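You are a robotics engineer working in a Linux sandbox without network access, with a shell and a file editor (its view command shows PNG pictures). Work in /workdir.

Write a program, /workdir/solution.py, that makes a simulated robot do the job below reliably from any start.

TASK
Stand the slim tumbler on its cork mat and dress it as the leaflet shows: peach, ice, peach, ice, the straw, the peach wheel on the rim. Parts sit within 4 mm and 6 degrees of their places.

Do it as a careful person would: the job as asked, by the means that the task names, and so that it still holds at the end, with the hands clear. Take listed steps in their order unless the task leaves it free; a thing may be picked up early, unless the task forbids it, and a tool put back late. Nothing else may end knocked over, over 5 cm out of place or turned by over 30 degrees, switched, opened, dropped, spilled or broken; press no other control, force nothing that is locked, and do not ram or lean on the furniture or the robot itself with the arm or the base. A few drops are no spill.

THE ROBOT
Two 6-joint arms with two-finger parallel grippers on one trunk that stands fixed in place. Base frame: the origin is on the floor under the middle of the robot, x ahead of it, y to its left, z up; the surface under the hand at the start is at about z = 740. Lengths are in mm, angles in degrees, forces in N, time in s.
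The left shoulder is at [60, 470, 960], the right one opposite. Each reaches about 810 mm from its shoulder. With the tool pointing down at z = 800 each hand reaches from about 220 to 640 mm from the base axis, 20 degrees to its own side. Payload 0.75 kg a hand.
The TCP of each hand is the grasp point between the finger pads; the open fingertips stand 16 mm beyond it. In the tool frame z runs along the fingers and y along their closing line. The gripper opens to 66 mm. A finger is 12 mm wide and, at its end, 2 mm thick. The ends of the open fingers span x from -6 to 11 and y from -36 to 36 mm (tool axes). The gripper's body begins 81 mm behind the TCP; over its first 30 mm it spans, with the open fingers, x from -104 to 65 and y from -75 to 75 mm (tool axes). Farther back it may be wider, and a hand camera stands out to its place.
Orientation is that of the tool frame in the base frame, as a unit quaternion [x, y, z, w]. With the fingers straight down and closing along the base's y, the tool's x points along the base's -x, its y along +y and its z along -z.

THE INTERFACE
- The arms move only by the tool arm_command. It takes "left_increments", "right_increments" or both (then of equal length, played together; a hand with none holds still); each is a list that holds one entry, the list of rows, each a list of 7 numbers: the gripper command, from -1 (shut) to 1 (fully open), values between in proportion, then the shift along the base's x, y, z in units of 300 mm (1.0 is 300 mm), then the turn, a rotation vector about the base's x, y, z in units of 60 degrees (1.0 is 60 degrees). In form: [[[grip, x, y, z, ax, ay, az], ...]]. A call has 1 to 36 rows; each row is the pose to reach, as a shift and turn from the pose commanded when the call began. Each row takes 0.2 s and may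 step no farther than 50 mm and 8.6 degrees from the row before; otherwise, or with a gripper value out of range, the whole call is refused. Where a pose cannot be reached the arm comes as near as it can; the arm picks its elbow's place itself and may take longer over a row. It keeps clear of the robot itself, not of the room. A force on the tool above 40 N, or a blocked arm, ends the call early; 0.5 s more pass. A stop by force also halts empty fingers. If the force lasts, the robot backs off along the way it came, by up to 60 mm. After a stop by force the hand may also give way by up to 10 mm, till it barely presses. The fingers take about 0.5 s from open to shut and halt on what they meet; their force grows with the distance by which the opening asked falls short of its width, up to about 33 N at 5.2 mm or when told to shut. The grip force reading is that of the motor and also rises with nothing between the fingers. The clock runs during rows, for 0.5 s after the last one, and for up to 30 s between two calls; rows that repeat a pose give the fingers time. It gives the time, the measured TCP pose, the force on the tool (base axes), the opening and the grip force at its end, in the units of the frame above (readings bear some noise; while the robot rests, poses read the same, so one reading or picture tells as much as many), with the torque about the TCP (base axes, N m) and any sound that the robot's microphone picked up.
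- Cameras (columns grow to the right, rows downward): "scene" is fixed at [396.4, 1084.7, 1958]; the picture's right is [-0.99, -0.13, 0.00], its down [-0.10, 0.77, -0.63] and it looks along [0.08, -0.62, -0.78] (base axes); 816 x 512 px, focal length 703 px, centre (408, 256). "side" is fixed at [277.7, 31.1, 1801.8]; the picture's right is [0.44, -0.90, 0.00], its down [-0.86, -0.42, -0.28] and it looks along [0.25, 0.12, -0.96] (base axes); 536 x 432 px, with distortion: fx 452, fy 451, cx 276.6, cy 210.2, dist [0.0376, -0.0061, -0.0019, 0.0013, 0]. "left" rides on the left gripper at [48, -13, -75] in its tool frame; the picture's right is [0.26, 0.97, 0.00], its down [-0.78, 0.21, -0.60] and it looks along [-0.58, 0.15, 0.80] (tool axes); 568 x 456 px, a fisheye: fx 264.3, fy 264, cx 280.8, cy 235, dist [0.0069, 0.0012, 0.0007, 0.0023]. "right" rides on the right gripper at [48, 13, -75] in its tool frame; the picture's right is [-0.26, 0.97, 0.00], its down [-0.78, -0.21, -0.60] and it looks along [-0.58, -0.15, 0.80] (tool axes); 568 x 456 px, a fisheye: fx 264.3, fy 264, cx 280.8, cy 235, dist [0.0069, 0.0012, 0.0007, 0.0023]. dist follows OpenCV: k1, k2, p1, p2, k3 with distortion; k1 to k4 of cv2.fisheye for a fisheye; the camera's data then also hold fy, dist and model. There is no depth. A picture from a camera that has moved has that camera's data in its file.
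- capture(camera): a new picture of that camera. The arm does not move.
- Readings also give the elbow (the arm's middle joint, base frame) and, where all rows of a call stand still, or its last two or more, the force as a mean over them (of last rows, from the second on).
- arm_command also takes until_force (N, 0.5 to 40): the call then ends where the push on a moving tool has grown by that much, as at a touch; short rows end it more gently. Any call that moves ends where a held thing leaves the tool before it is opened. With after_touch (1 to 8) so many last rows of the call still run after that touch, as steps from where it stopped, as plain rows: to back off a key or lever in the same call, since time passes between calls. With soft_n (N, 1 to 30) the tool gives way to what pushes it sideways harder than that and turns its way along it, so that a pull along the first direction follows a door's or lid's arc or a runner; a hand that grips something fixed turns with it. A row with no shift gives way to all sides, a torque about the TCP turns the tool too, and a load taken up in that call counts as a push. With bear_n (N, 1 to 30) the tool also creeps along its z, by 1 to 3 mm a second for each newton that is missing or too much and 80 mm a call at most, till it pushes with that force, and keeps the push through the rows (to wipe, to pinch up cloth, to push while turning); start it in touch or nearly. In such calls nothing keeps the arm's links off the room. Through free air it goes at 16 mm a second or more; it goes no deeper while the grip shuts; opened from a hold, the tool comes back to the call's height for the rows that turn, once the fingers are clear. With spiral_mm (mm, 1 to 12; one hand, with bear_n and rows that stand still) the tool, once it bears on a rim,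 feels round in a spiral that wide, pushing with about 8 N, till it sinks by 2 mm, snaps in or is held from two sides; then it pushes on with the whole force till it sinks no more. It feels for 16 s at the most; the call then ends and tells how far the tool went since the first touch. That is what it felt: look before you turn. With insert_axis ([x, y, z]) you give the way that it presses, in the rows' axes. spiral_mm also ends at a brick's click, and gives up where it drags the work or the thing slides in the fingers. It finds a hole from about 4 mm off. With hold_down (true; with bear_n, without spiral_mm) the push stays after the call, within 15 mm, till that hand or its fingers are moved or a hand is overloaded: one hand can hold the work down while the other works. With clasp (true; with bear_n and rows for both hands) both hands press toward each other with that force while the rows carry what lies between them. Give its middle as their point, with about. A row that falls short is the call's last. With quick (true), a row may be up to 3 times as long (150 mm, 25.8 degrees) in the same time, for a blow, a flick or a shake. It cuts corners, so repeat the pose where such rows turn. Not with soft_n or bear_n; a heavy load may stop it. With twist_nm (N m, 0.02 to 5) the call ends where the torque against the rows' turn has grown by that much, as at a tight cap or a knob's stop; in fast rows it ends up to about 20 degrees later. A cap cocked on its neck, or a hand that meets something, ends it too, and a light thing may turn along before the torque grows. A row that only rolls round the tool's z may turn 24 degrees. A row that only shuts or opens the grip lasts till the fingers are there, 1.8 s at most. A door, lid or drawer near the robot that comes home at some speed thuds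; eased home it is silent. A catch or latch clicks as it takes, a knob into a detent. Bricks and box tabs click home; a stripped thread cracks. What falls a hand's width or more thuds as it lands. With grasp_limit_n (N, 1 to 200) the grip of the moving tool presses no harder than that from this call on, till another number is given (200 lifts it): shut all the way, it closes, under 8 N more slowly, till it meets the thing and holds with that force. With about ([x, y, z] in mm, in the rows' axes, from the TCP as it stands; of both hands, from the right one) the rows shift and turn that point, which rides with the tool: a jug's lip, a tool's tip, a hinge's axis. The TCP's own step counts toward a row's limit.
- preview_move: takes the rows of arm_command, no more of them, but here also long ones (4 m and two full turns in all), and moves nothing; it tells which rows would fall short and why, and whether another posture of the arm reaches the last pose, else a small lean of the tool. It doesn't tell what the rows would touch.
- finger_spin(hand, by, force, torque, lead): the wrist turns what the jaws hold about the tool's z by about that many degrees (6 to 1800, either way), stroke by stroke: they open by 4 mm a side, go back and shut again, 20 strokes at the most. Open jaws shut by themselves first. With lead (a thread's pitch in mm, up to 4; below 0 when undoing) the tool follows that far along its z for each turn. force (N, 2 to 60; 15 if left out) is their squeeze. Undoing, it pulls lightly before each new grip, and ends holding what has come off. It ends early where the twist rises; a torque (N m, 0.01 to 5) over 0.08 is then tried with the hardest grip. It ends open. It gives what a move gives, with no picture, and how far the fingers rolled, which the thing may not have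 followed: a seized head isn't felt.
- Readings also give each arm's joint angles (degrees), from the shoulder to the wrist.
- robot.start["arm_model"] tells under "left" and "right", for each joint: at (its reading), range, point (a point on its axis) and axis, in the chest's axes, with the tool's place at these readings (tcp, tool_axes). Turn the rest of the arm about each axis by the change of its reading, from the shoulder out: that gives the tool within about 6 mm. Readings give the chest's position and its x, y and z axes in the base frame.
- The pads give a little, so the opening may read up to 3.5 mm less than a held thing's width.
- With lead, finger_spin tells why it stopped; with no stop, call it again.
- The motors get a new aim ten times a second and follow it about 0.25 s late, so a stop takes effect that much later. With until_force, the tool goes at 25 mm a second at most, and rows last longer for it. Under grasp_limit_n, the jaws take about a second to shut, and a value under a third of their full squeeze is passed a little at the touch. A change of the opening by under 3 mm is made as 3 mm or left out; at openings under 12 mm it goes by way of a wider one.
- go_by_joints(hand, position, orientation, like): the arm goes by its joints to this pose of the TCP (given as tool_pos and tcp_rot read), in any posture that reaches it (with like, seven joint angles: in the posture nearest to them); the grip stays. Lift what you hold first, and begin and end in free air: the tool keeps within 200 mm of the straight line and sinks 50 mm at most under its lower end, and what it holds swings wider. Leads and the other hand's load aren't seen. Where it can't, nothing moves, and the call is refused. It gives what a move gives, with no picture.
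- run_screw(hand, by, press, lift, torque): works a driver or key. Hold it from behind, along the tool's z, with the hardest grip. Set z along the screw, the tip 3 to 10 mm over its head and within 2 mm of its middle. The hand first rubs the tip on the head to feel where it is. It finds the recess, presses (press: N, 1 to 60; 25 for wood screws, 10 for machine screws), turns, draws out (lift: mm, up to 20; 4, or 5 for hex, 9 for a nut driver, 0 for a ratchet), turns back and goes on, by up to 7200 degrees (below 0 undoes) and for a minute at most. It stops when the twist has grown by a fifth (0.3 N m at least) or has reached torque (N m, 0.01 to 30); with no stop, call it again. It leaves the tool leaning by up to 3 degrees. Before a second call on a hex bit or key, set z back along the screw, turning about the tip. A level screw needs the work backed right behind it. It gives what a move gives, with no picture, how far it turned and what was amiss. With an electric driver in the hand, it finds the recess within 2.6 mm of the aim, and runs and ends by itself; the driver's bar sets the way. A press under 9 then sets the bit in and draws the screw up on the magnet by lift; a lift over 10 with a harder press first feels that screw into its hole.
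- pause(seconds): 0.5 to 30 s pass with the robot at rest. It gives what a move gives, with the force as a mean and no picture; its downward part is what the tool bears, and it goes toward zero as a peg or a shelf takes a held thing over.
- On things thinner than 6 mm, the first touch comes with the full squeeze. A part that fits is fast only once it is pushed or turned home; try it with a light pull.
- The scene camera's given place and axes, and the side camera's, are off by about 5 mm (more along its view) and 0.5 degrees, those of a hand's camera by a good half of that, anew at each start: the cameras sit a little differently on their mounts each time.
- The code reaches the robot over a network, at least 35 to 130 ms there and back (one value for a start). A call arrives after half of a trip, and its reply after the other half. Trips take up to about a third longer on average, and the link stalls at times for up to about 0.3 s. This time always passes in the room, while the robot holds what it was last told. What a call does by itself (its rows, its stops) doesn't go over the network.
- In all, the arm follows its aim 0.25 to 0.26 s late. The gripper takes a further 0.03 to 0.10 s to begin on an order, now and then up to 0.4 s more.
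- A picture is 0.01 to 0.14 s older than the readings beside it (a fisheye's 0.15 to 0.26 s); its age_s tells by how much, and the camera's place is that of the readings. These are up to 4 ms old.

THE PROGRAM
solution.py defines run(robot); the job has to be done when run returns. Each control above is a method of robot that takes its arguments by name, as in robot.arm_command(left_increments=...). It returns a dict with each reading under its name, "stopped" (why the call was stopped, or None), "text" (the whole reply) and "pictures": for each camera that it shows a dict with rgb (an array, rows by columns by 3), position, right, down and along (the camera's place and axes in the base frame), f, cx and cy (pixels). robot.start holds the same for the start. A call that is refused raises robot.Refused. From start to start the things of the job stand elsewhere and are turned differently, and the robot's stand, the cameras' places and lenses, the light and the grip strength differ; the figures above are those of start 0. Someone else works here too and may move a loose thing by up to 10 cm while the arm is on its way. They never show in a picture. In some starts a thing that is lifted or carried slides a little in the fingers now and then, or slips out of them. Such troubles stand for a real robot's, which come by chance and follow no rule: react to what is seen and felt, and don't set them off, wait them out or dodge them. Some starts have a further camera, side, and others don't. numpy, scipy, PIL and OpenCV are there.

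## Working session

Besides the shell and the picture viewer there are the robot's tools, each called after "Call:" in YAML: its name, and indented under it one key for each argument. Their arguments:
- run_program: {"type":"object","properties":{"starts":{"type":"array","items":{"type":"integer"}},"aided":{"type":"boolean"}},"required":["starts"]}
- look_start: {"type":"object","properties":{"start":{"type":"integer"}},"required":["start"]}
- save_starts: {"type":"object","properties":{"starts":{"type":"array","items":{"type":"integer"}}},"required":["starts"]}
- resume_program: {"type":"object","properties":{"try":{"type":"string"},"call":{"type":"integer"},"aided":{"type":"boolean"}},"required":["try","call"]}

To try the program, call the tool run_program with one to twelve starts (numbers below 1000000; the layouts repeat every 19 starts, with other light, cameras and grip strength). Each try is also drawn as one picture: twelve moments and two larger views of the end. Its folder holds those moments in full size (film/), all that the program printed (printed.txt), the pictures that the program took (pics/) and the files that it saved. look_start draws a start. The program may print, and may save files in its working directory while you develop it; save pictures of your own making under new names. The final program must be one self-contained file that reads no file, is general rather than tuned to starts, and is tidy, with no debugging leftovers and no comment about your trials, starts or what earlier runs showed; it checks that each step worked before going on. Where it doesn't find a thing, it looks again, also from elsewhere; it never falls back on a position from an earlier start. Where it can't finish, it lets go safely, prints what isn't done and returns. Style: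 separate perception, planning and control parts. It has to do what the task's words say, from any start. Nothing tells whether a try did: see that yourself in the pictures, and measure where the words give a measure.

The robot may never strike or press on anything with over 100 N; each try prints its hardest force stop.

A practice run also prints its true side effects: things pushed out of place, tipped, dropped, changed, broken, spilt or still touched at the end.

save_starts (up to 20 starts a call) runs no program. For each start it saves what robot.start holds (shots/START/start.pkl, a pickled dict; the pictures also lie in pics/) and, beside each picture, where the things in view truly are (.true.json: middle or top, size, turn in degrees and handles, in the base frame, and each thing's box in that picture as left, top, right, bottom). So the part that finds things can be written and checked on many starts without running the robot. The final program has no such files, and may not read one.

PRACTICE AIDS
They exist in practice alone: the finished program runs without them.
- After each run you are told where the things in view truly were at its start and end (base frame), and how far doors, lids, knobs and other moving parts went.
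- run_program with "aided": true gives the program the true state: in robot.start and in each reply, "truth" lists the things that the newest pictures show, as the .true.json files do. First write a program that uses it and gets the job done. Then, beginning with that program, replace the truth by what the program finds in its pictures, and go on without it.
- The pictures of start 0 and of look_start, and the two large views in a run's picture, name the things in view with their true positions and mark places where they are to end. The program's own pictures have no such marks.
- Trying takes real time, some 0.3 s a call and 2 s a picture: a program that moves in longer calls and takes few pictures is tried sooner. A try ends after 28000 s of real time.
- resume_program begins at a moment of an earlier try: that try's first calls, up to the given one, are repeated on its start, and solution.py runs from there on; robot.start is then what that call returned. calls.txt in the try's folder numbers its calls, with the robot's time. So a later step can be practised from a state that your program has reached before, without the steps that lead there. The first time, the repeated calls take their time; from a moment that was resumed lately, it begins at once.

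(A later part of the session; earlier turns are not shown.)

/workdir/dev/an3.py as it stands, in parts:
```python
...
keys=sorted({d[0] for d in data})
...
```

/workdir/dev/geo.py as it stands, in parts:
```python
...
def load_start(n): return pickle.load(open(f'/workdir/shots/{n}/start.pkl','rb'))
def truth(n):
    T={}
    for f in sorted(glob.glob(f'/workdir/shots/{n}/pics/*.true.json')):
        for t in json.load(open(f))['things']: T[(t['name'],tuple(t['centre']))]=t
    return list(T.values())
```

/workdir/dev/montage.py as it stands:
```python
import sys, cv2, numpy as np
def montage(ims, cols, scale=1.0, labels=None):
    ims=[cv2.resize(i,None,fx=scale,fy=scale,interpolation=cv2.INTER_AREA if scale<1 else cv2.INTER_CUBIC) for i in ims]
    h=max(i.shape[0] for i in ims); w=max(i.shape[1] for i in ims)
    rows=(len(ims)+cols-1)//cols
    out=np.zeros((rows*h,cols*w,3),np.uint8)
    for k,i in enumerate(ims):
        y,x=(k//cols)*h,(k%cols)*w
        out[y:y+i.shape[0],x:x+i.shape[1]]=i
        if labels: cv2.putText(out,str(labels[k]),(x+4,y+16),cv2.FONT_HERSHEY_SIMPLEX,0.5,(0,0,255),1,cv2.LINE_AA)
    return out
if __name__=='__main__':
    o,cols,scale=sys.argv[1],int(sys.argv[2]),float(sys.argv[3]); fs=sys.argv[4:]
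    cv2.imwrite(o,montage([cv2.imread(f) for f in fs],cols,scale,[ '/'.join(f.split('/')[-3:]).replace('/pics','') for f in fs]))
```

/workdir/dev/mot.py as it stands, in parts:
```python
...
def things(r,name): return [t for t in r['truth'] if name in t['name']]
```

View /workdir/tmp/m1.png

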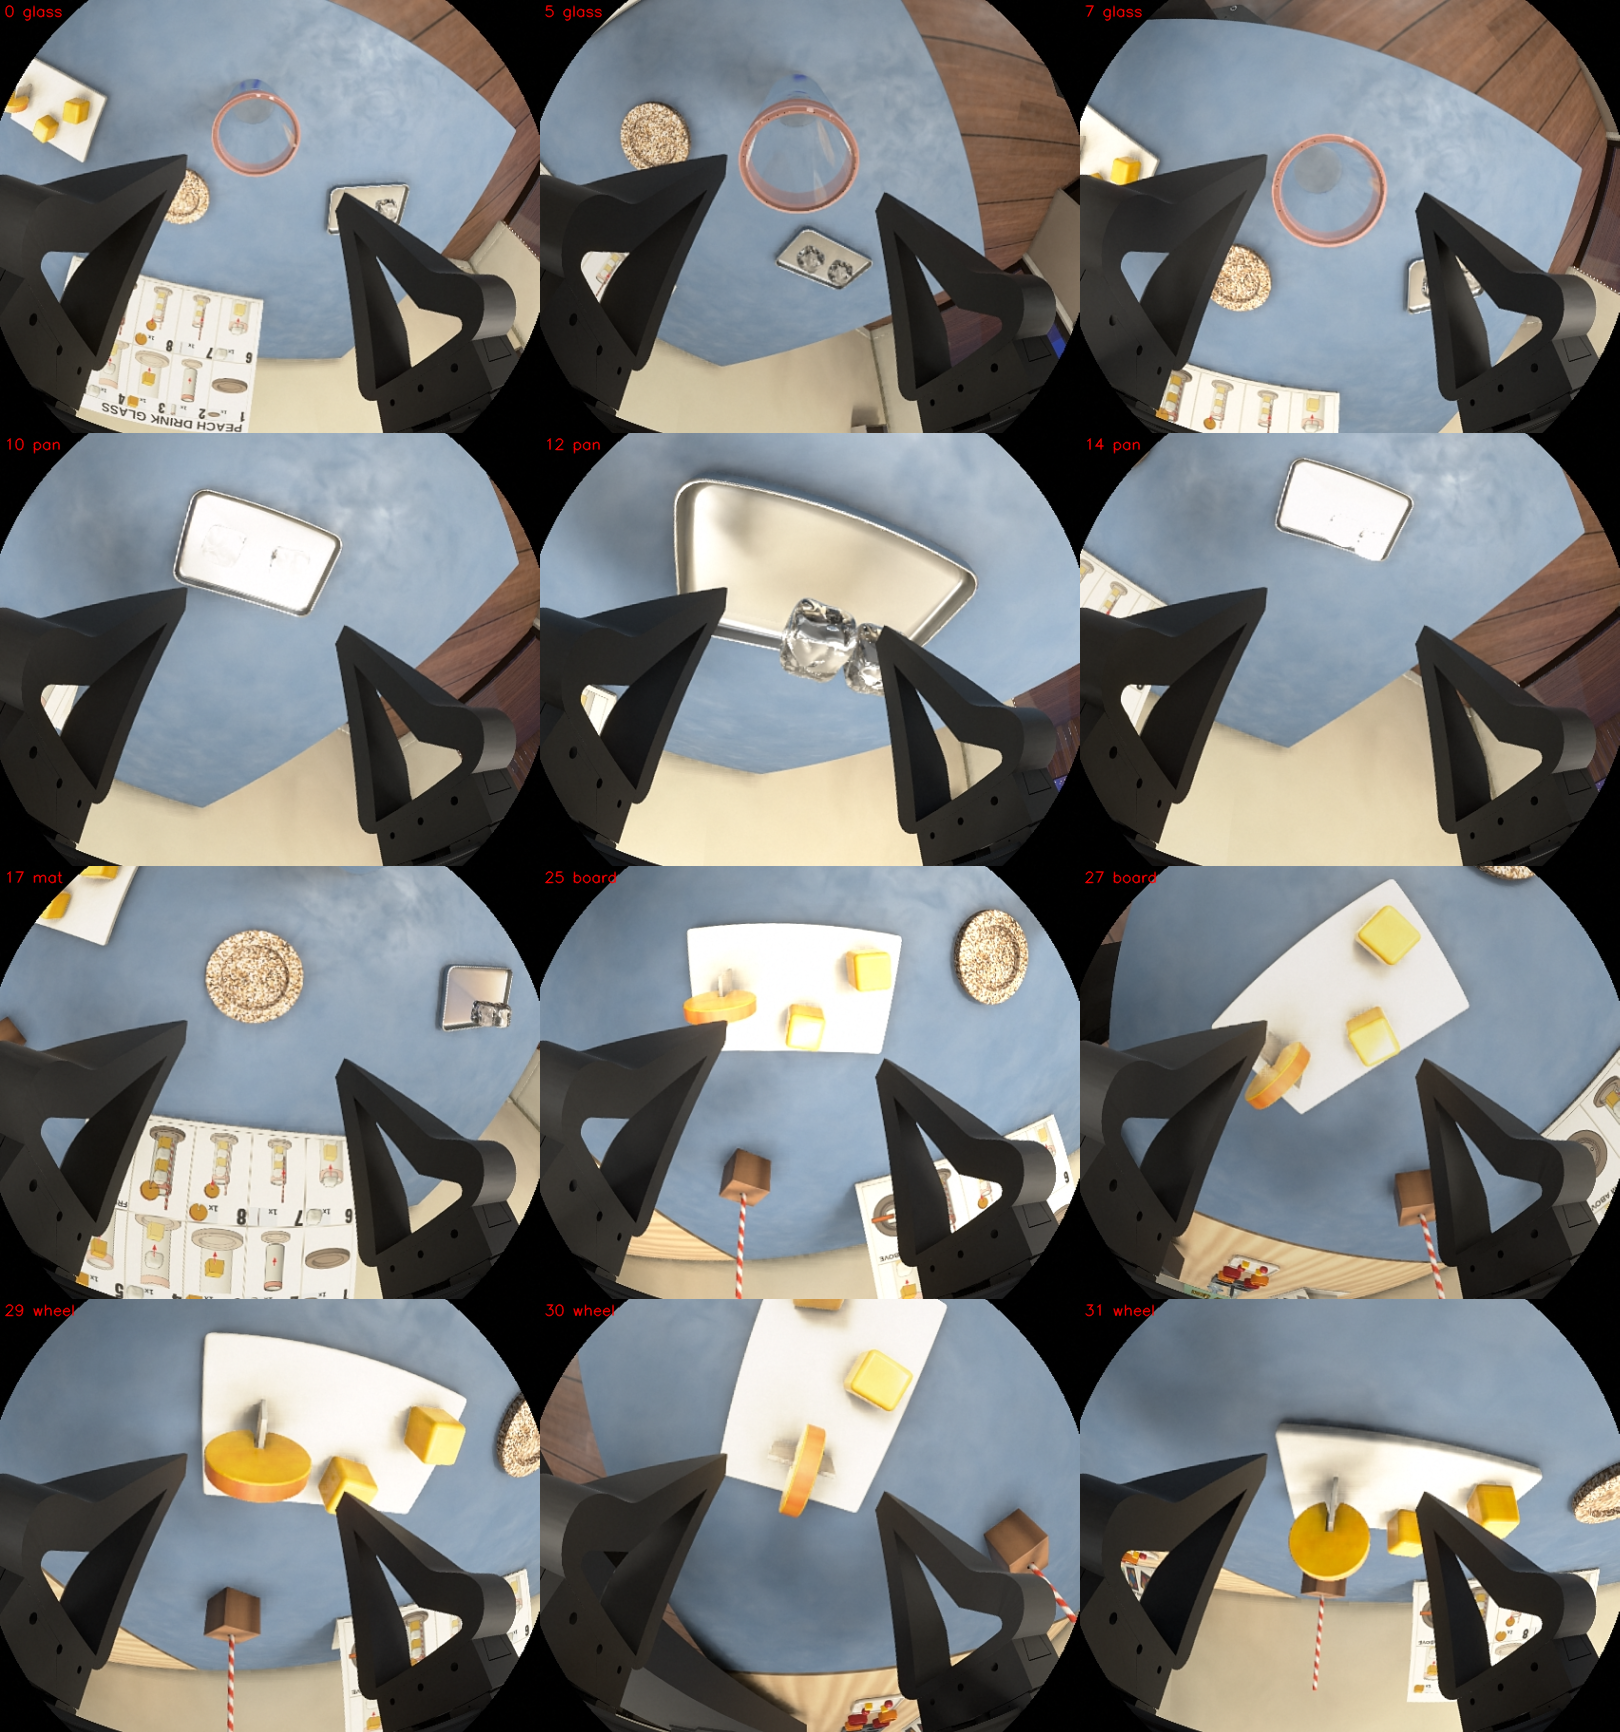

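View /workdir/tmp/m2.png

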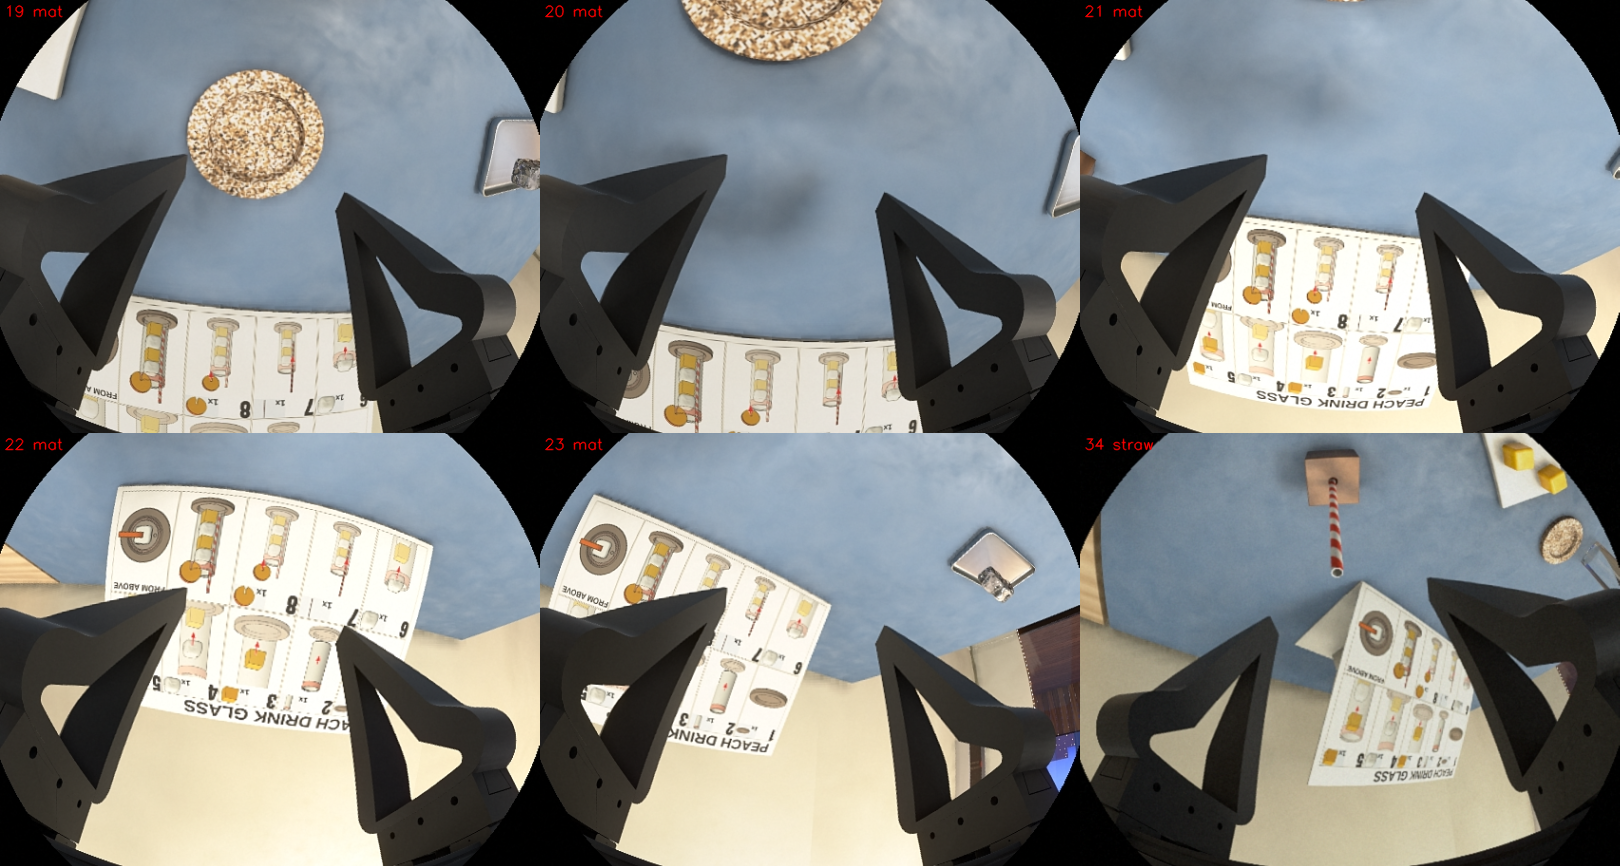

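```bash
cd /workdir; python -c "
import pickle,cv2,numpy as np
st,log=pickle.load(open('runs/004_start1/log.pkl','rb'))
a=log[22]['pic']['rgb'][60:230,110:330][::-1,::-1,::-1]
cv2.imwrite('tmp/a.png',cv2.resize(a,None,fx=6,fy=6,interpolation=cv2.INTER_CUBIC))
"
```

```text
(no output)
```

View /workdir/tmp/a.png

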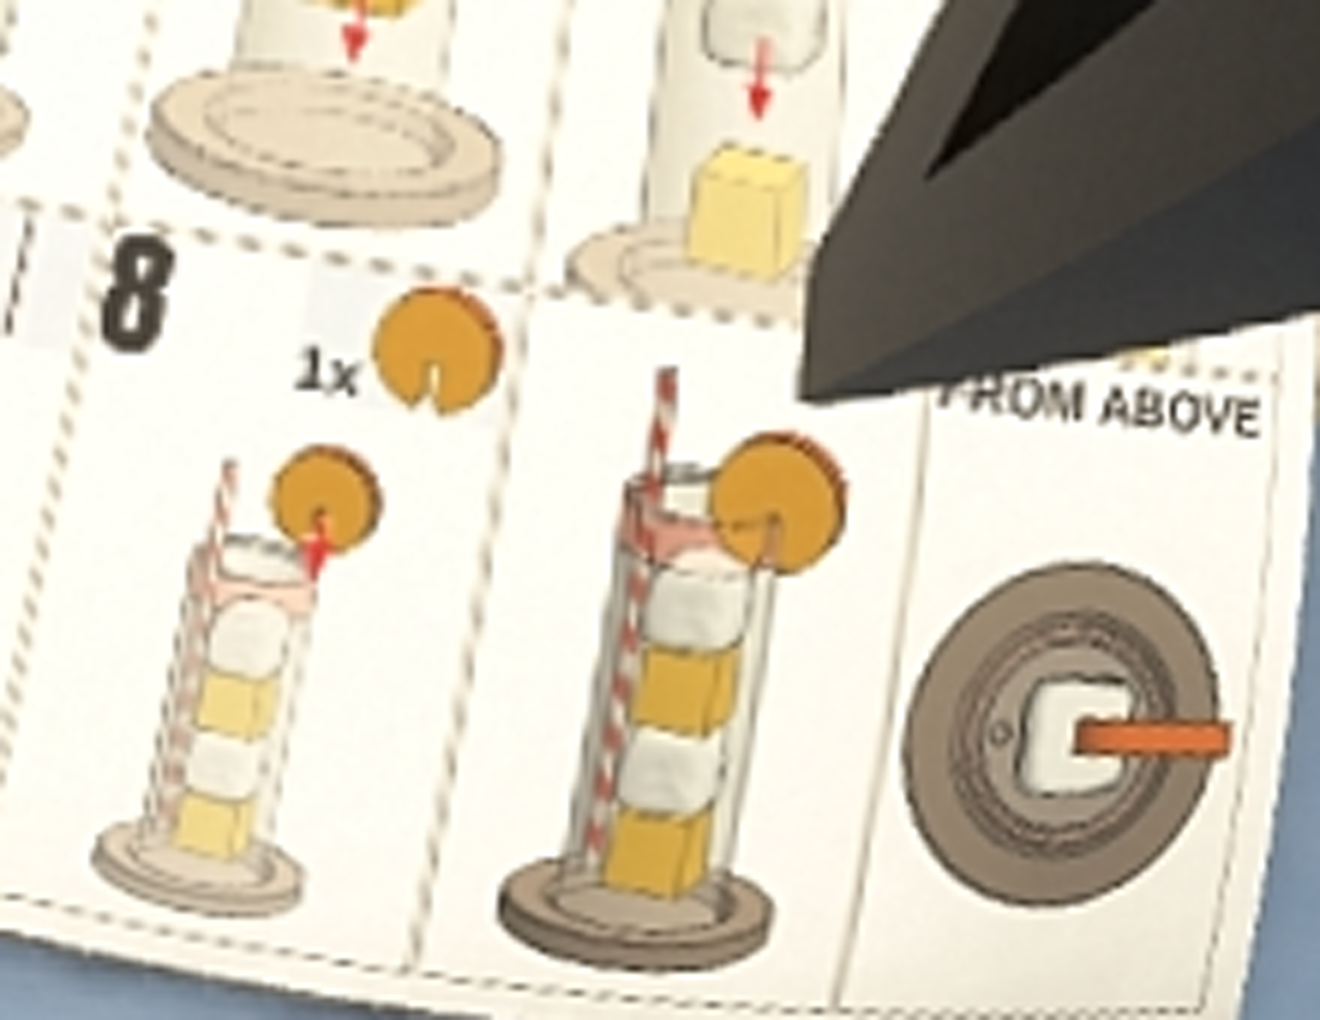

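```bash
cd /workdir/dev; python -c "
from geo import *
st=load_start(0); print(st.keys()); print(st['arm_model']['left']); print(st['arm_model']['right']['range'])
for n in range(19):
    T=truth(n); print(n,[(t['name'].split()[-1],t['centre'][:2],t['yaw']) for t in T if any(k in t['name'] for k in ['mat','stand','straw','leaf','pan','ice'])])
"; cat an3.py | head -60
```

```text
dict_keys(['stopped', 'text', 't', 'left_tool_pos', 'left_tcp_rot', 'left_force', 'left_moment', 'left_grip_width', 'left_finger_force', 'left_joint angles', 'left_elbow', 'right_tool_pos', 'right_tcp_rot', 'right_force', 'right_moment', 'right_grip_width', 'right_finger_force', 'right_joint angles', 'right_elbow', 'chest position', 'chest axes', 'pictures', 'arm_model'])
{'at': [-58.51, 1.5, 0.0, 99.35, -0.02, 80.33, -58.44], 'range': [[-175.0, 175.0], [-104.0, 70.0], [0.0, 0.0], [2.0, 178.0], [-175.0, 175.0], [-105.0, 126.0], [-175.0, 175.0]], 'point': [[60.0, 470.0, -48.1], [60.0, 470.0, 0.0], [60.0, 470.0, 0.0], [95.2, 527.4, 298.3], [197.8, 694.9, 260.7], [249.1, 778.7, 241.9], [248.0, 776.9, 137.2]], 'axis': [[0.0, 0.0, -1.0], [-0.8527, 0.5224, 0.0], [0.0, 0.0, 0.0], [-0.8527, 0.5224, 0.0], [-0.5131, -0.8375, 0.1881], [-0.8527, 0.5225, 0.0004], [0.011, 0.0172, 0.9998]], 'slides': [False, False, False, False, False, False, False], 'tcp': [247.0, 775.2, 42.2], 'tool_axes': [[-0.9999, -0.0019, 0.0103], [-0.002, 0.9999, -0.0172], [-0.0102, -0.0172, -0.9998]]}
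[[-175.0, 175.0], [-104.0, 70.0], [0.0, 0.0], [2.0, 178.0], [-175.0, 175.0], [-105.0, 126.0], [-175.0, 175.0]]
0 [('mat', [588.0, 239.0], -75.0), ('block', [678.0, 501.0], -112.0), ('block', [647.0, 450.0], -126.0), ('straw', [611.0, -86.0], -90.0)]
1 [('mat', [581.0, 267.0], -120.0), ('block', [605.0, 595.0], -78.0), ('block', [609.0, 535.0], -92.0), ('straw', [571.0, -100.0], -68.0), ('stand', [568.0, -100.0], -68.0), ('pan', [610.0, 567.0], -86.0)]
2 [('mat', [547.0, 239.0], -102.0), ('block', [571.0, 510.0], -110.0), ('block', [543.0, 458.0], -124.0), ('straw', [626.0, -135.0], -140.0), ('pan', [559.0, 484.0], -118.0)]
3 [('mat', [563.0, 213.0], -118.0), ('block', [598.0, 549.0], -62.0), ('block', [618.0, 493.0], -76.0), ('straw', [495.0, -83.0], -134.0), ('stand', [494.0, -80.0], -134.0)]
4 [('mat', [574.0, 240.0], -114.0), ('block', [592.0, 536.0], -95.0), ('block', [578.0, 479.0], -109.0), ('straw', [574.0, -179.0], -74.0), ('stand', [571.0, -178.0], -74.0), ('pan', [587.0, 508.0], -103.0)]
5 [('mat', [565.0, 268.0], -121.0), ('block', [565.0, 588.0], -127.0), ('block', [523.0, 546.0], -141.0), ('straw', [569.0, -178.0], -77.0), ('stand', [566.0, -177.0], -77.0), ('pan', [546.0, 566.0], -135.0)]
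6 [('mat', [566.0, 216.0], -112.0), ('block', [576.0, 610.0], -63.0), ('block', [594.0, 554.0], -77.0), ('straw', [375.0, -70.0], -136.0), ('stand', [375.0, -67.0], -136.0), ('pan', [586.0, 584.0], -71.0)]
7 [('mat', [543.0, 218.0], -120.0), ('block', [515.0, 537.0], -92.0), ('block', [504.0, 479.0], -106.0), ('straw', [469.0, -64.0], -137.0), ('stand', [469.0, -61.0], -137.0), ('pan', [512.0, 509.0], -100.0)]
8 [('mat', [598.0, 261.0], -119.0), ('block', [691.0, 567.0], -117.0), ('block', [657.0, 519.0], -131.0), ('straw', [484.0, -100.0], -116.0), ('stand', [482.0, -97.0], -116.0)]
9 [('mat', [556.0, 233.0], -69.0), ('block', [692.0, 526.0], -137.0), ('block', [643.0, 493.0], -151.0), ('straw', [595.0, -93.0], -82.0), ('stand', [593.0, -92.0], -82.0), ('pan', [670.0, 508.0], -145.0)]
10 [('mat', [575.0, 218.0], -111.0), ('block', [593.0, 538.0], -76.0), ('block', [598.0, 479.0], -90.0), ('straw', [542.0, -103.0], -85.0), ('stand', [539.0, -102.0], -85.0), ('pan', [598.0, 511.0], -84.0)]
11 [('mat', [547.0, 252.0], -104.0), ('block', [604.0, 519.0], -92.0), ('block', [593.0, 461.0], -106.0), ('straw', [555.0, -102.0], -113.0), ('stand', [553.0, -100.0], -113.0), ('pan', [601.0, 491.0], -100.0)]
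12 [('mat', [584.0, 279.0], -128.0), ('block', [719.0, 579.0], -120.0), ('block', [682.0, 533.0], -134.0), ('straw', [597.0, -68.0], -66.0), ('stand', [594.0, -67.0], -66.0), ('pan', [703.0, 555.0], -128.0)]
13 [('mat', [545.0, 230.0], -102.0), ('block', [672.0, 588.0], -81.0), ('block', [672.0, 529.0], -95.0), ('straw', [499.0, -150.0], -106.0), ('stand', [497.0, -148.0], -106.0)]
14 [('mat', [592.0, 264.0], -87.0), ('block', [592.0, 606.0], -116.0), ('block', [559.0, 556.0], -130.0), ('straw', [525.0, -192.0], -84.0), ('stand', [523.0, -190.0], -84.0)]
15 [('mat', [584.0, 267.0], -120.0), ('block', [657.0, 535.0], -133.0), ('block', [610.0, 499.0], -147.0), ('straw', [475.0, -151.0], -138.0), ('stand', [474.0, -148.0], -138.0)]
16 [('mat', [563.0, 256.0], -78.0), ('block', [624.0, 615.0], -75.0), ('block', [631.0, 556.0], -89.0), ('straw', [513.0, -105.0], -88.0), ('stand', [511.0, -104.0], -88.0)]
17 [('mat', [592.0, 258.0], -116.0), ('block', [514.0, 605.0], -83.0), ('block', [512.0, 545.0], -97.0), ('straw', [562.0, -190.0], -134.0), ('pan', [515.0, 576.0], -91.0), ('stand', [561.0, -188.0], -134.0)]
18 [('mat', [580.0, 237.0], -85.0), ('block', [571.0, 639.0], -93.0), ('block', [559.0, 580.0], -107.0), ('straw', [494.0, -111.0], -79.0), ('stand', [491.0, -110.0], -79.0), ('pan', [567.0, 610.0], -101.0)]
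from edge import *
from montage import montage
np.set_printoptions(precision=2,suppress=True,linewidth=170)
def mount(side):
    st=load_start(0); 
    Ps=[];Rs=[]
    for n in range(19):
        st=load_start(n); m=st['arm_model'][side]; R=ortho(np.array(m['tool_axes']).T); c=Cam(st['pictures'][side])
        Ps.append((c.p-st[side+'_tool_pos'])@R); Rs.append(R.T@c.R)
    return np.array([48,-13 if side=='left' else 13,-75.]),ortho(np.mean(Rs,0)),np.std(Ps,0)
MT={s:mount(s) for s in ['left','right']}
for s in MT: print(s,MT[s][0],MT[s][2],np.array2string(MT[s][1].T,precision=4))
data=[]
def add(n,side,rgb,w,pic):
    c=Cam(pic); c.p,c.R=MT[side][:2]; data.append(((n,side),c,rgb,w))
for n in range(19):
    st=load_start(n)
    for s in MT: add(n,s,st['pictures'][s]['rgb'],66,st['pictures'][s])
st=load_start(1)
for k,w in [(38,50),(43,33),(47,17)]:
    for s,o in [('left',0),('right',1)]: add(1,s,cv2.imread(f'runs/003_start1/pics/{k+o:03d}_{s}.png')[...,::-1].copy(),w,st['pictures'][s])
keys=sorted({d[0] for d in data})
def finger(g,w,s):
    xh,xl,t,XH,XL,T,dy,zt,dY=g
    return np.array([[x,s*(w/2+dy+y),z] for z,xs,ys in [(zt,(xh,xl),(0,t)),(-30,(XH,XL),(dY,T))] for x in xs for y in ys])
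g=np.array([7,-3,1.5,19,-10,14,0,16.,0]); X=np.zeros((len(keys),6))
for it,L in enumerate([14,10,7,5,3,3,2]):
    C=[]
    for key,c,rgb,w in data:
        F=-np.clip(cv2.GaussianBlur(rgb.max(2).astype(np.float32),(0,0),0.6),0,255)/255; cc=moved(c,X[keys.index(key)])
        for s in(-1,1):
            Q,uv,m,(a,b,f)=silhouette(finger(g,w,s),cc,2); d,gr,_=search(F,-F,uv,m,L); ok=(Q[:,2]>-14)&(gr>0.08)
            C.append((keys.index(key),c,w,s,a[ok],b[ok],f[ok,None],(uv+d[:,None]*m)[ok],m[ok]))
    def res(z,prior=True):
        g=z[:9]; X=z[9:].reshape(-1,6); o=[]
        for k,c,w,s,a,b,f,U,N in C:
            P=finger(g,w,s); o.append(((moved(c,X[k]).proj(P[a]*(1-f)+P[b]*f)-U)*N).sum(1))
        return np.r_[np.concatenate(o),(X/[6,6,6,.6,.6,.6]).ravel(),(g[7]-16)*0.01] if prior else o
    z=np.r_[g,X.ravel()]; n=len(res(z)); S=np.zeros((n,len(z)),bool); S[:,:9]=1; i=0
    for k,c,w,s,a,*_ in C: S[i:i+len(a),9+6*k:15+6*k]=1; i+=len(a)
    S[i:-1,9:]=np.eye(len(z)-9)
    for _ in range(3):
        from scipy.optimize._numdiff import approx_derivative
        J=approx_derivative(res,z,method='2-point',sparsity=S,abs_step=1e-4).toarray(); r=res(z); wt=1/(1+(r/max(.4,L/5))**2); wt[i:]=1
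        z=z-np.linalg.solve((J.T*wt)@J+1e-6*np.eye(len(z)),(J.T*wt)@r)
    g=z[:9]; X=z[9:].reshape(-1,6); print(L,g,np.median(abs(r[:i])))
print('mean',X.mean(0),'std',X.std(0)); print(X[:6])
D=[]
for key,c,rgb,w in [data[2],data[3],data[-4],data[-2]]:
    im=cv2.resize(rgb[...,::-1],None,fx=2.5,fy=2.5,interpolation=cv2.INTER_CUBIC)
    for s in(-1,1):
        for u in silhouette(finger(g,w,s),moved(c,X[keys.index(key)]))[1]: cv2.circle(im,tuple(((u+.3)*2.5).round().astype(int)),1,(0,255,0),-1)
    D.append(im[350:900,250:1150])
cv2.imwrite('tmp/a.png',montage(D,2,0.8))
```

```bash
mkdir -p /workdir/src && cd /workdir/src && cat > p1_geometry.py <<'EOF'
"""Dresses the peach drink glass: tumbler on its mat, peach, ice, peach, ice, straw, wheel.

Perception fits the outlines of the things to the pictures. One Kalman filter holds their
poses together with the errors of the cameras and of the arms' readings. Planning picks
hand poses that are in reach and clear of the things. Control drives the soft arms to
such poses. The job runs the steps, checks each one and repeats what went wrong.

Lengths are in mm and angles in degrees. A pose is a 4x4 matrix. A twist is a small shift
and a small turn about the pose's own origin.
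"""
import itertools
from dataclasses import dataclass

import cv2
import numpy as np
from scipy.ndimage import map_coordinates
from scipy.spatial.transform import Rotation

# ======================================================================================
# Geometry
# ======================================================================================

TABLE = 740.0
UP = np.array([0.0, 0.0, 1.0])
SIDES = ("left", "right")


def unit(v):
    v = np.asarray(v, float)
    return v / np.maximum(np.linalg.norm(v, axis=-1, keepdims=True), 1e-12)


def length(v):
    return float(np.linalg.norm(v))


def wrapped(angle, period=360.0):
    return (angle + period / 2) % period - period / 2


def bearing(v):
    return float(np.degrees(np.arctan2(v[1], v[0])))


def direction(heading):
    return np.array([np.cos(np.radians(heading)), np.sin(np.radians(heading)), 0.0])


def angle_between(a, b):
    return float(np.degrees(np.arccos(np.clip(unit(a) @ unit(b), -1, 1))))


def turn(vector):
    return cv2.Rodrigues(np.radians(np.asarray(vector, float)))[0]


def turn_onto(a, b):
    """The smallest rotation that brings direction a onto direction b."""
    return turn(unit(np.cross(a, b)) * angle_between(a, b))


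def from_axes(axes):
    u, _, vt = np.linalg.svd(np.array(axes, float).T)
    return u @ vt


def pose(position=(0, 0, 0), rotation=np.eye(3)):
    T = np.eye(4)
    T[:3, :3], T[:3, 3] = rotation, position
    return T


def inverse(T):
    return pose(-T[:3, :3].T @ T[:3, 3], T[:3, :3].T)


def placed(T, points):
    return np.asarray(points, float) @ T[:3, :3].T + T[:3, 3]


def shifted(T, shift):
    return pose(T[:3, 3] + shift, T[:3, :3])


def nudged(T, twist):
    return pose(T[:3, 3] + twist[:3], turn(twist[3:]) @ T[:3, :3])


def twist_between(A, B):
    spin = Rotation.from_matrix(B[:3, :3] @ A[:3, :3].T).as_rotvec(degrees=True)
    return np.r_[B[:3, 3] - A[:3, 3], spin]


def twists_at(offset, twists):
    """Twists (as columns) of a rigid body, told about a point that lies offset away."""
    swing = np.cross(np.radians(twists[3:].T), offset).T
    return np.vstack([twists[:3] + swing, twists[3:]])


def ring(radius, z, count=48):
    return np.array([radius * direction(a) + z * UP for a in np.arange(count) * 360 / count])


def rounded_rectangle(a, b, radius, z):
    corners = [(1, 1), (-1, 1), (-1, -1), (1, -1)]
    return np.array([[sx * (a / 2 - radius), sy * (b / 2 - radius), z] + radius * direction(90 * k + s)
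                     for k, (sx, sy) in enumerate(corners) for s in np.linspace(0, 90, 5)])


def rounded_cube(side, radius):
    layers = []
    for sign, slope in itertools.product((-1, 1), np.radians([0, 30, 60, 90])):
        inset = radius * (1 - np.cos(slope))
        z = sign * (side / 2 - radius * (1 - np.sin(slope)))
        layers.append(rounded_rectangle(side - 2 * inset, side - 2 * inset, radius - inset, z))
    return np.vstack(layers)


class Kinematics:
    """One arm's six joints, from the model that the robot gives."""
    JOINTS = [0, 1, 3, 4, 5, 6]

    def __init__(self, start, side):
        model, chest = start["arm_model"][side], np.array(start["chest position"])
        self.rest = np.array(model["at"])[self.JOINTS]
        self.limits = np.array(model["range"])[self.JOINTS]
        self.points = np.array(model["point"])[self.JOINTS] + chest
        self.axes = unit(np.array(model["axis"])[self.JOINTS])
        self.rest_pose = pose(np.array(model["tcp"]) + chest, from_axes(model["tool_axes"]))
        self.shoulder = self.points[1]

    def forward(self, joints):
        """The tool's pose, its twist per degree of each joint, and the joints' places."""
        T, axes, points = np.eye(4), [], []
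        for axis, point, angle in zip(self.axes, self.points, joints - self.rest):
            axes.append(T[:3, :3] @ axis)
            points.append(placed(T, point))
            R = turn(axis * angle)
            T = T @ pose(point - R @ point, R)
        T, axes, points = T @ self.rest_pose, np.array(axes), np.array(points)
        return T, np.vstack([np.radians(np.cross(axes, T[:3, 3] - points)).T, axes.T]), points

    def solve(self, goal, joints):
        """The joints nearest to the given ones that bring the tool to the goal."""
        joints = np.array(joints, float)
        for _ in range(40):
            T, J, _ = self.forward(joints)
            step = np.linalg.solve(J.T @ J + 1e-4 * np.eye(6), J.T @ twist_between(T, goal))
            joints += step * min(1.0, 15 / max(abs(step).max(), 1e-9))
            if abs(step).max() < 1e-3:
                break
        return joints

EOF
cd /workdir/dev; python -c "
from geo import *
for n in range(0,19,2):
  st=load_start(n)
  for s in ['left']:
    d=st['pictures'][s]; v=d['rgb'].max(2); yy,xx=np.mgrid[:v.shape[0],:v.shape[1]]; r=np.hypot(xx-d['cx'],yy-d['cy']); top=yy<150
    pr=[v[top&(abs(r-k)<.5)].mean() for k in range(260,330)]; k=260+np.argmin(np.diff(pr)); print(n,v.shape,d['f'],d['cx'],d['cy'],k,np.degrees(k/d['f']).round(1), st['pictures']['scene']['rgb'].shape, st['pictures']['scene']['f'],st['pictures']['scene'].get('dist'))
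"
```

```text
0 (456, 568) 264.3 280.8 235.0 301 65.3 (512, 816, 3) 703.4 None
2 (456, 568) 264.3 280.8 235.0 301 65.3 (512, 816, 3) 703.4 None
4 (456, 568) 264.3 280.8 235.0 301 65.3 (512, 816, 3) 548.1 None
6 (456, 568) 264.3 280.8 235.0 301 65.3 (512, 816, 3) 703.4 None
8 (456, 568) 264.3 280.8 235.0 301 65.3 (512, 816, 3) 568.3 None
10 (456, 568) 264.3 280.8 235.0 301 65.3 (512, 816, 3) 703.4 None
12 (456, 568) 264.3 280.8 235.0 301 65.3 (512, 816, 3) 703.4 None
14 (456, 568) 264.3 280.8 235.0 301 65.3 (512, 816, 3) 703.4 None
16 (456, 568) 264.3 280.8 235.0 301 65.3 (512, 816, 3) 598.8 None
18 (456, 568) 264.3 280.8 235.0 302 65.5 (512, 816, 3) 572.3 None
```

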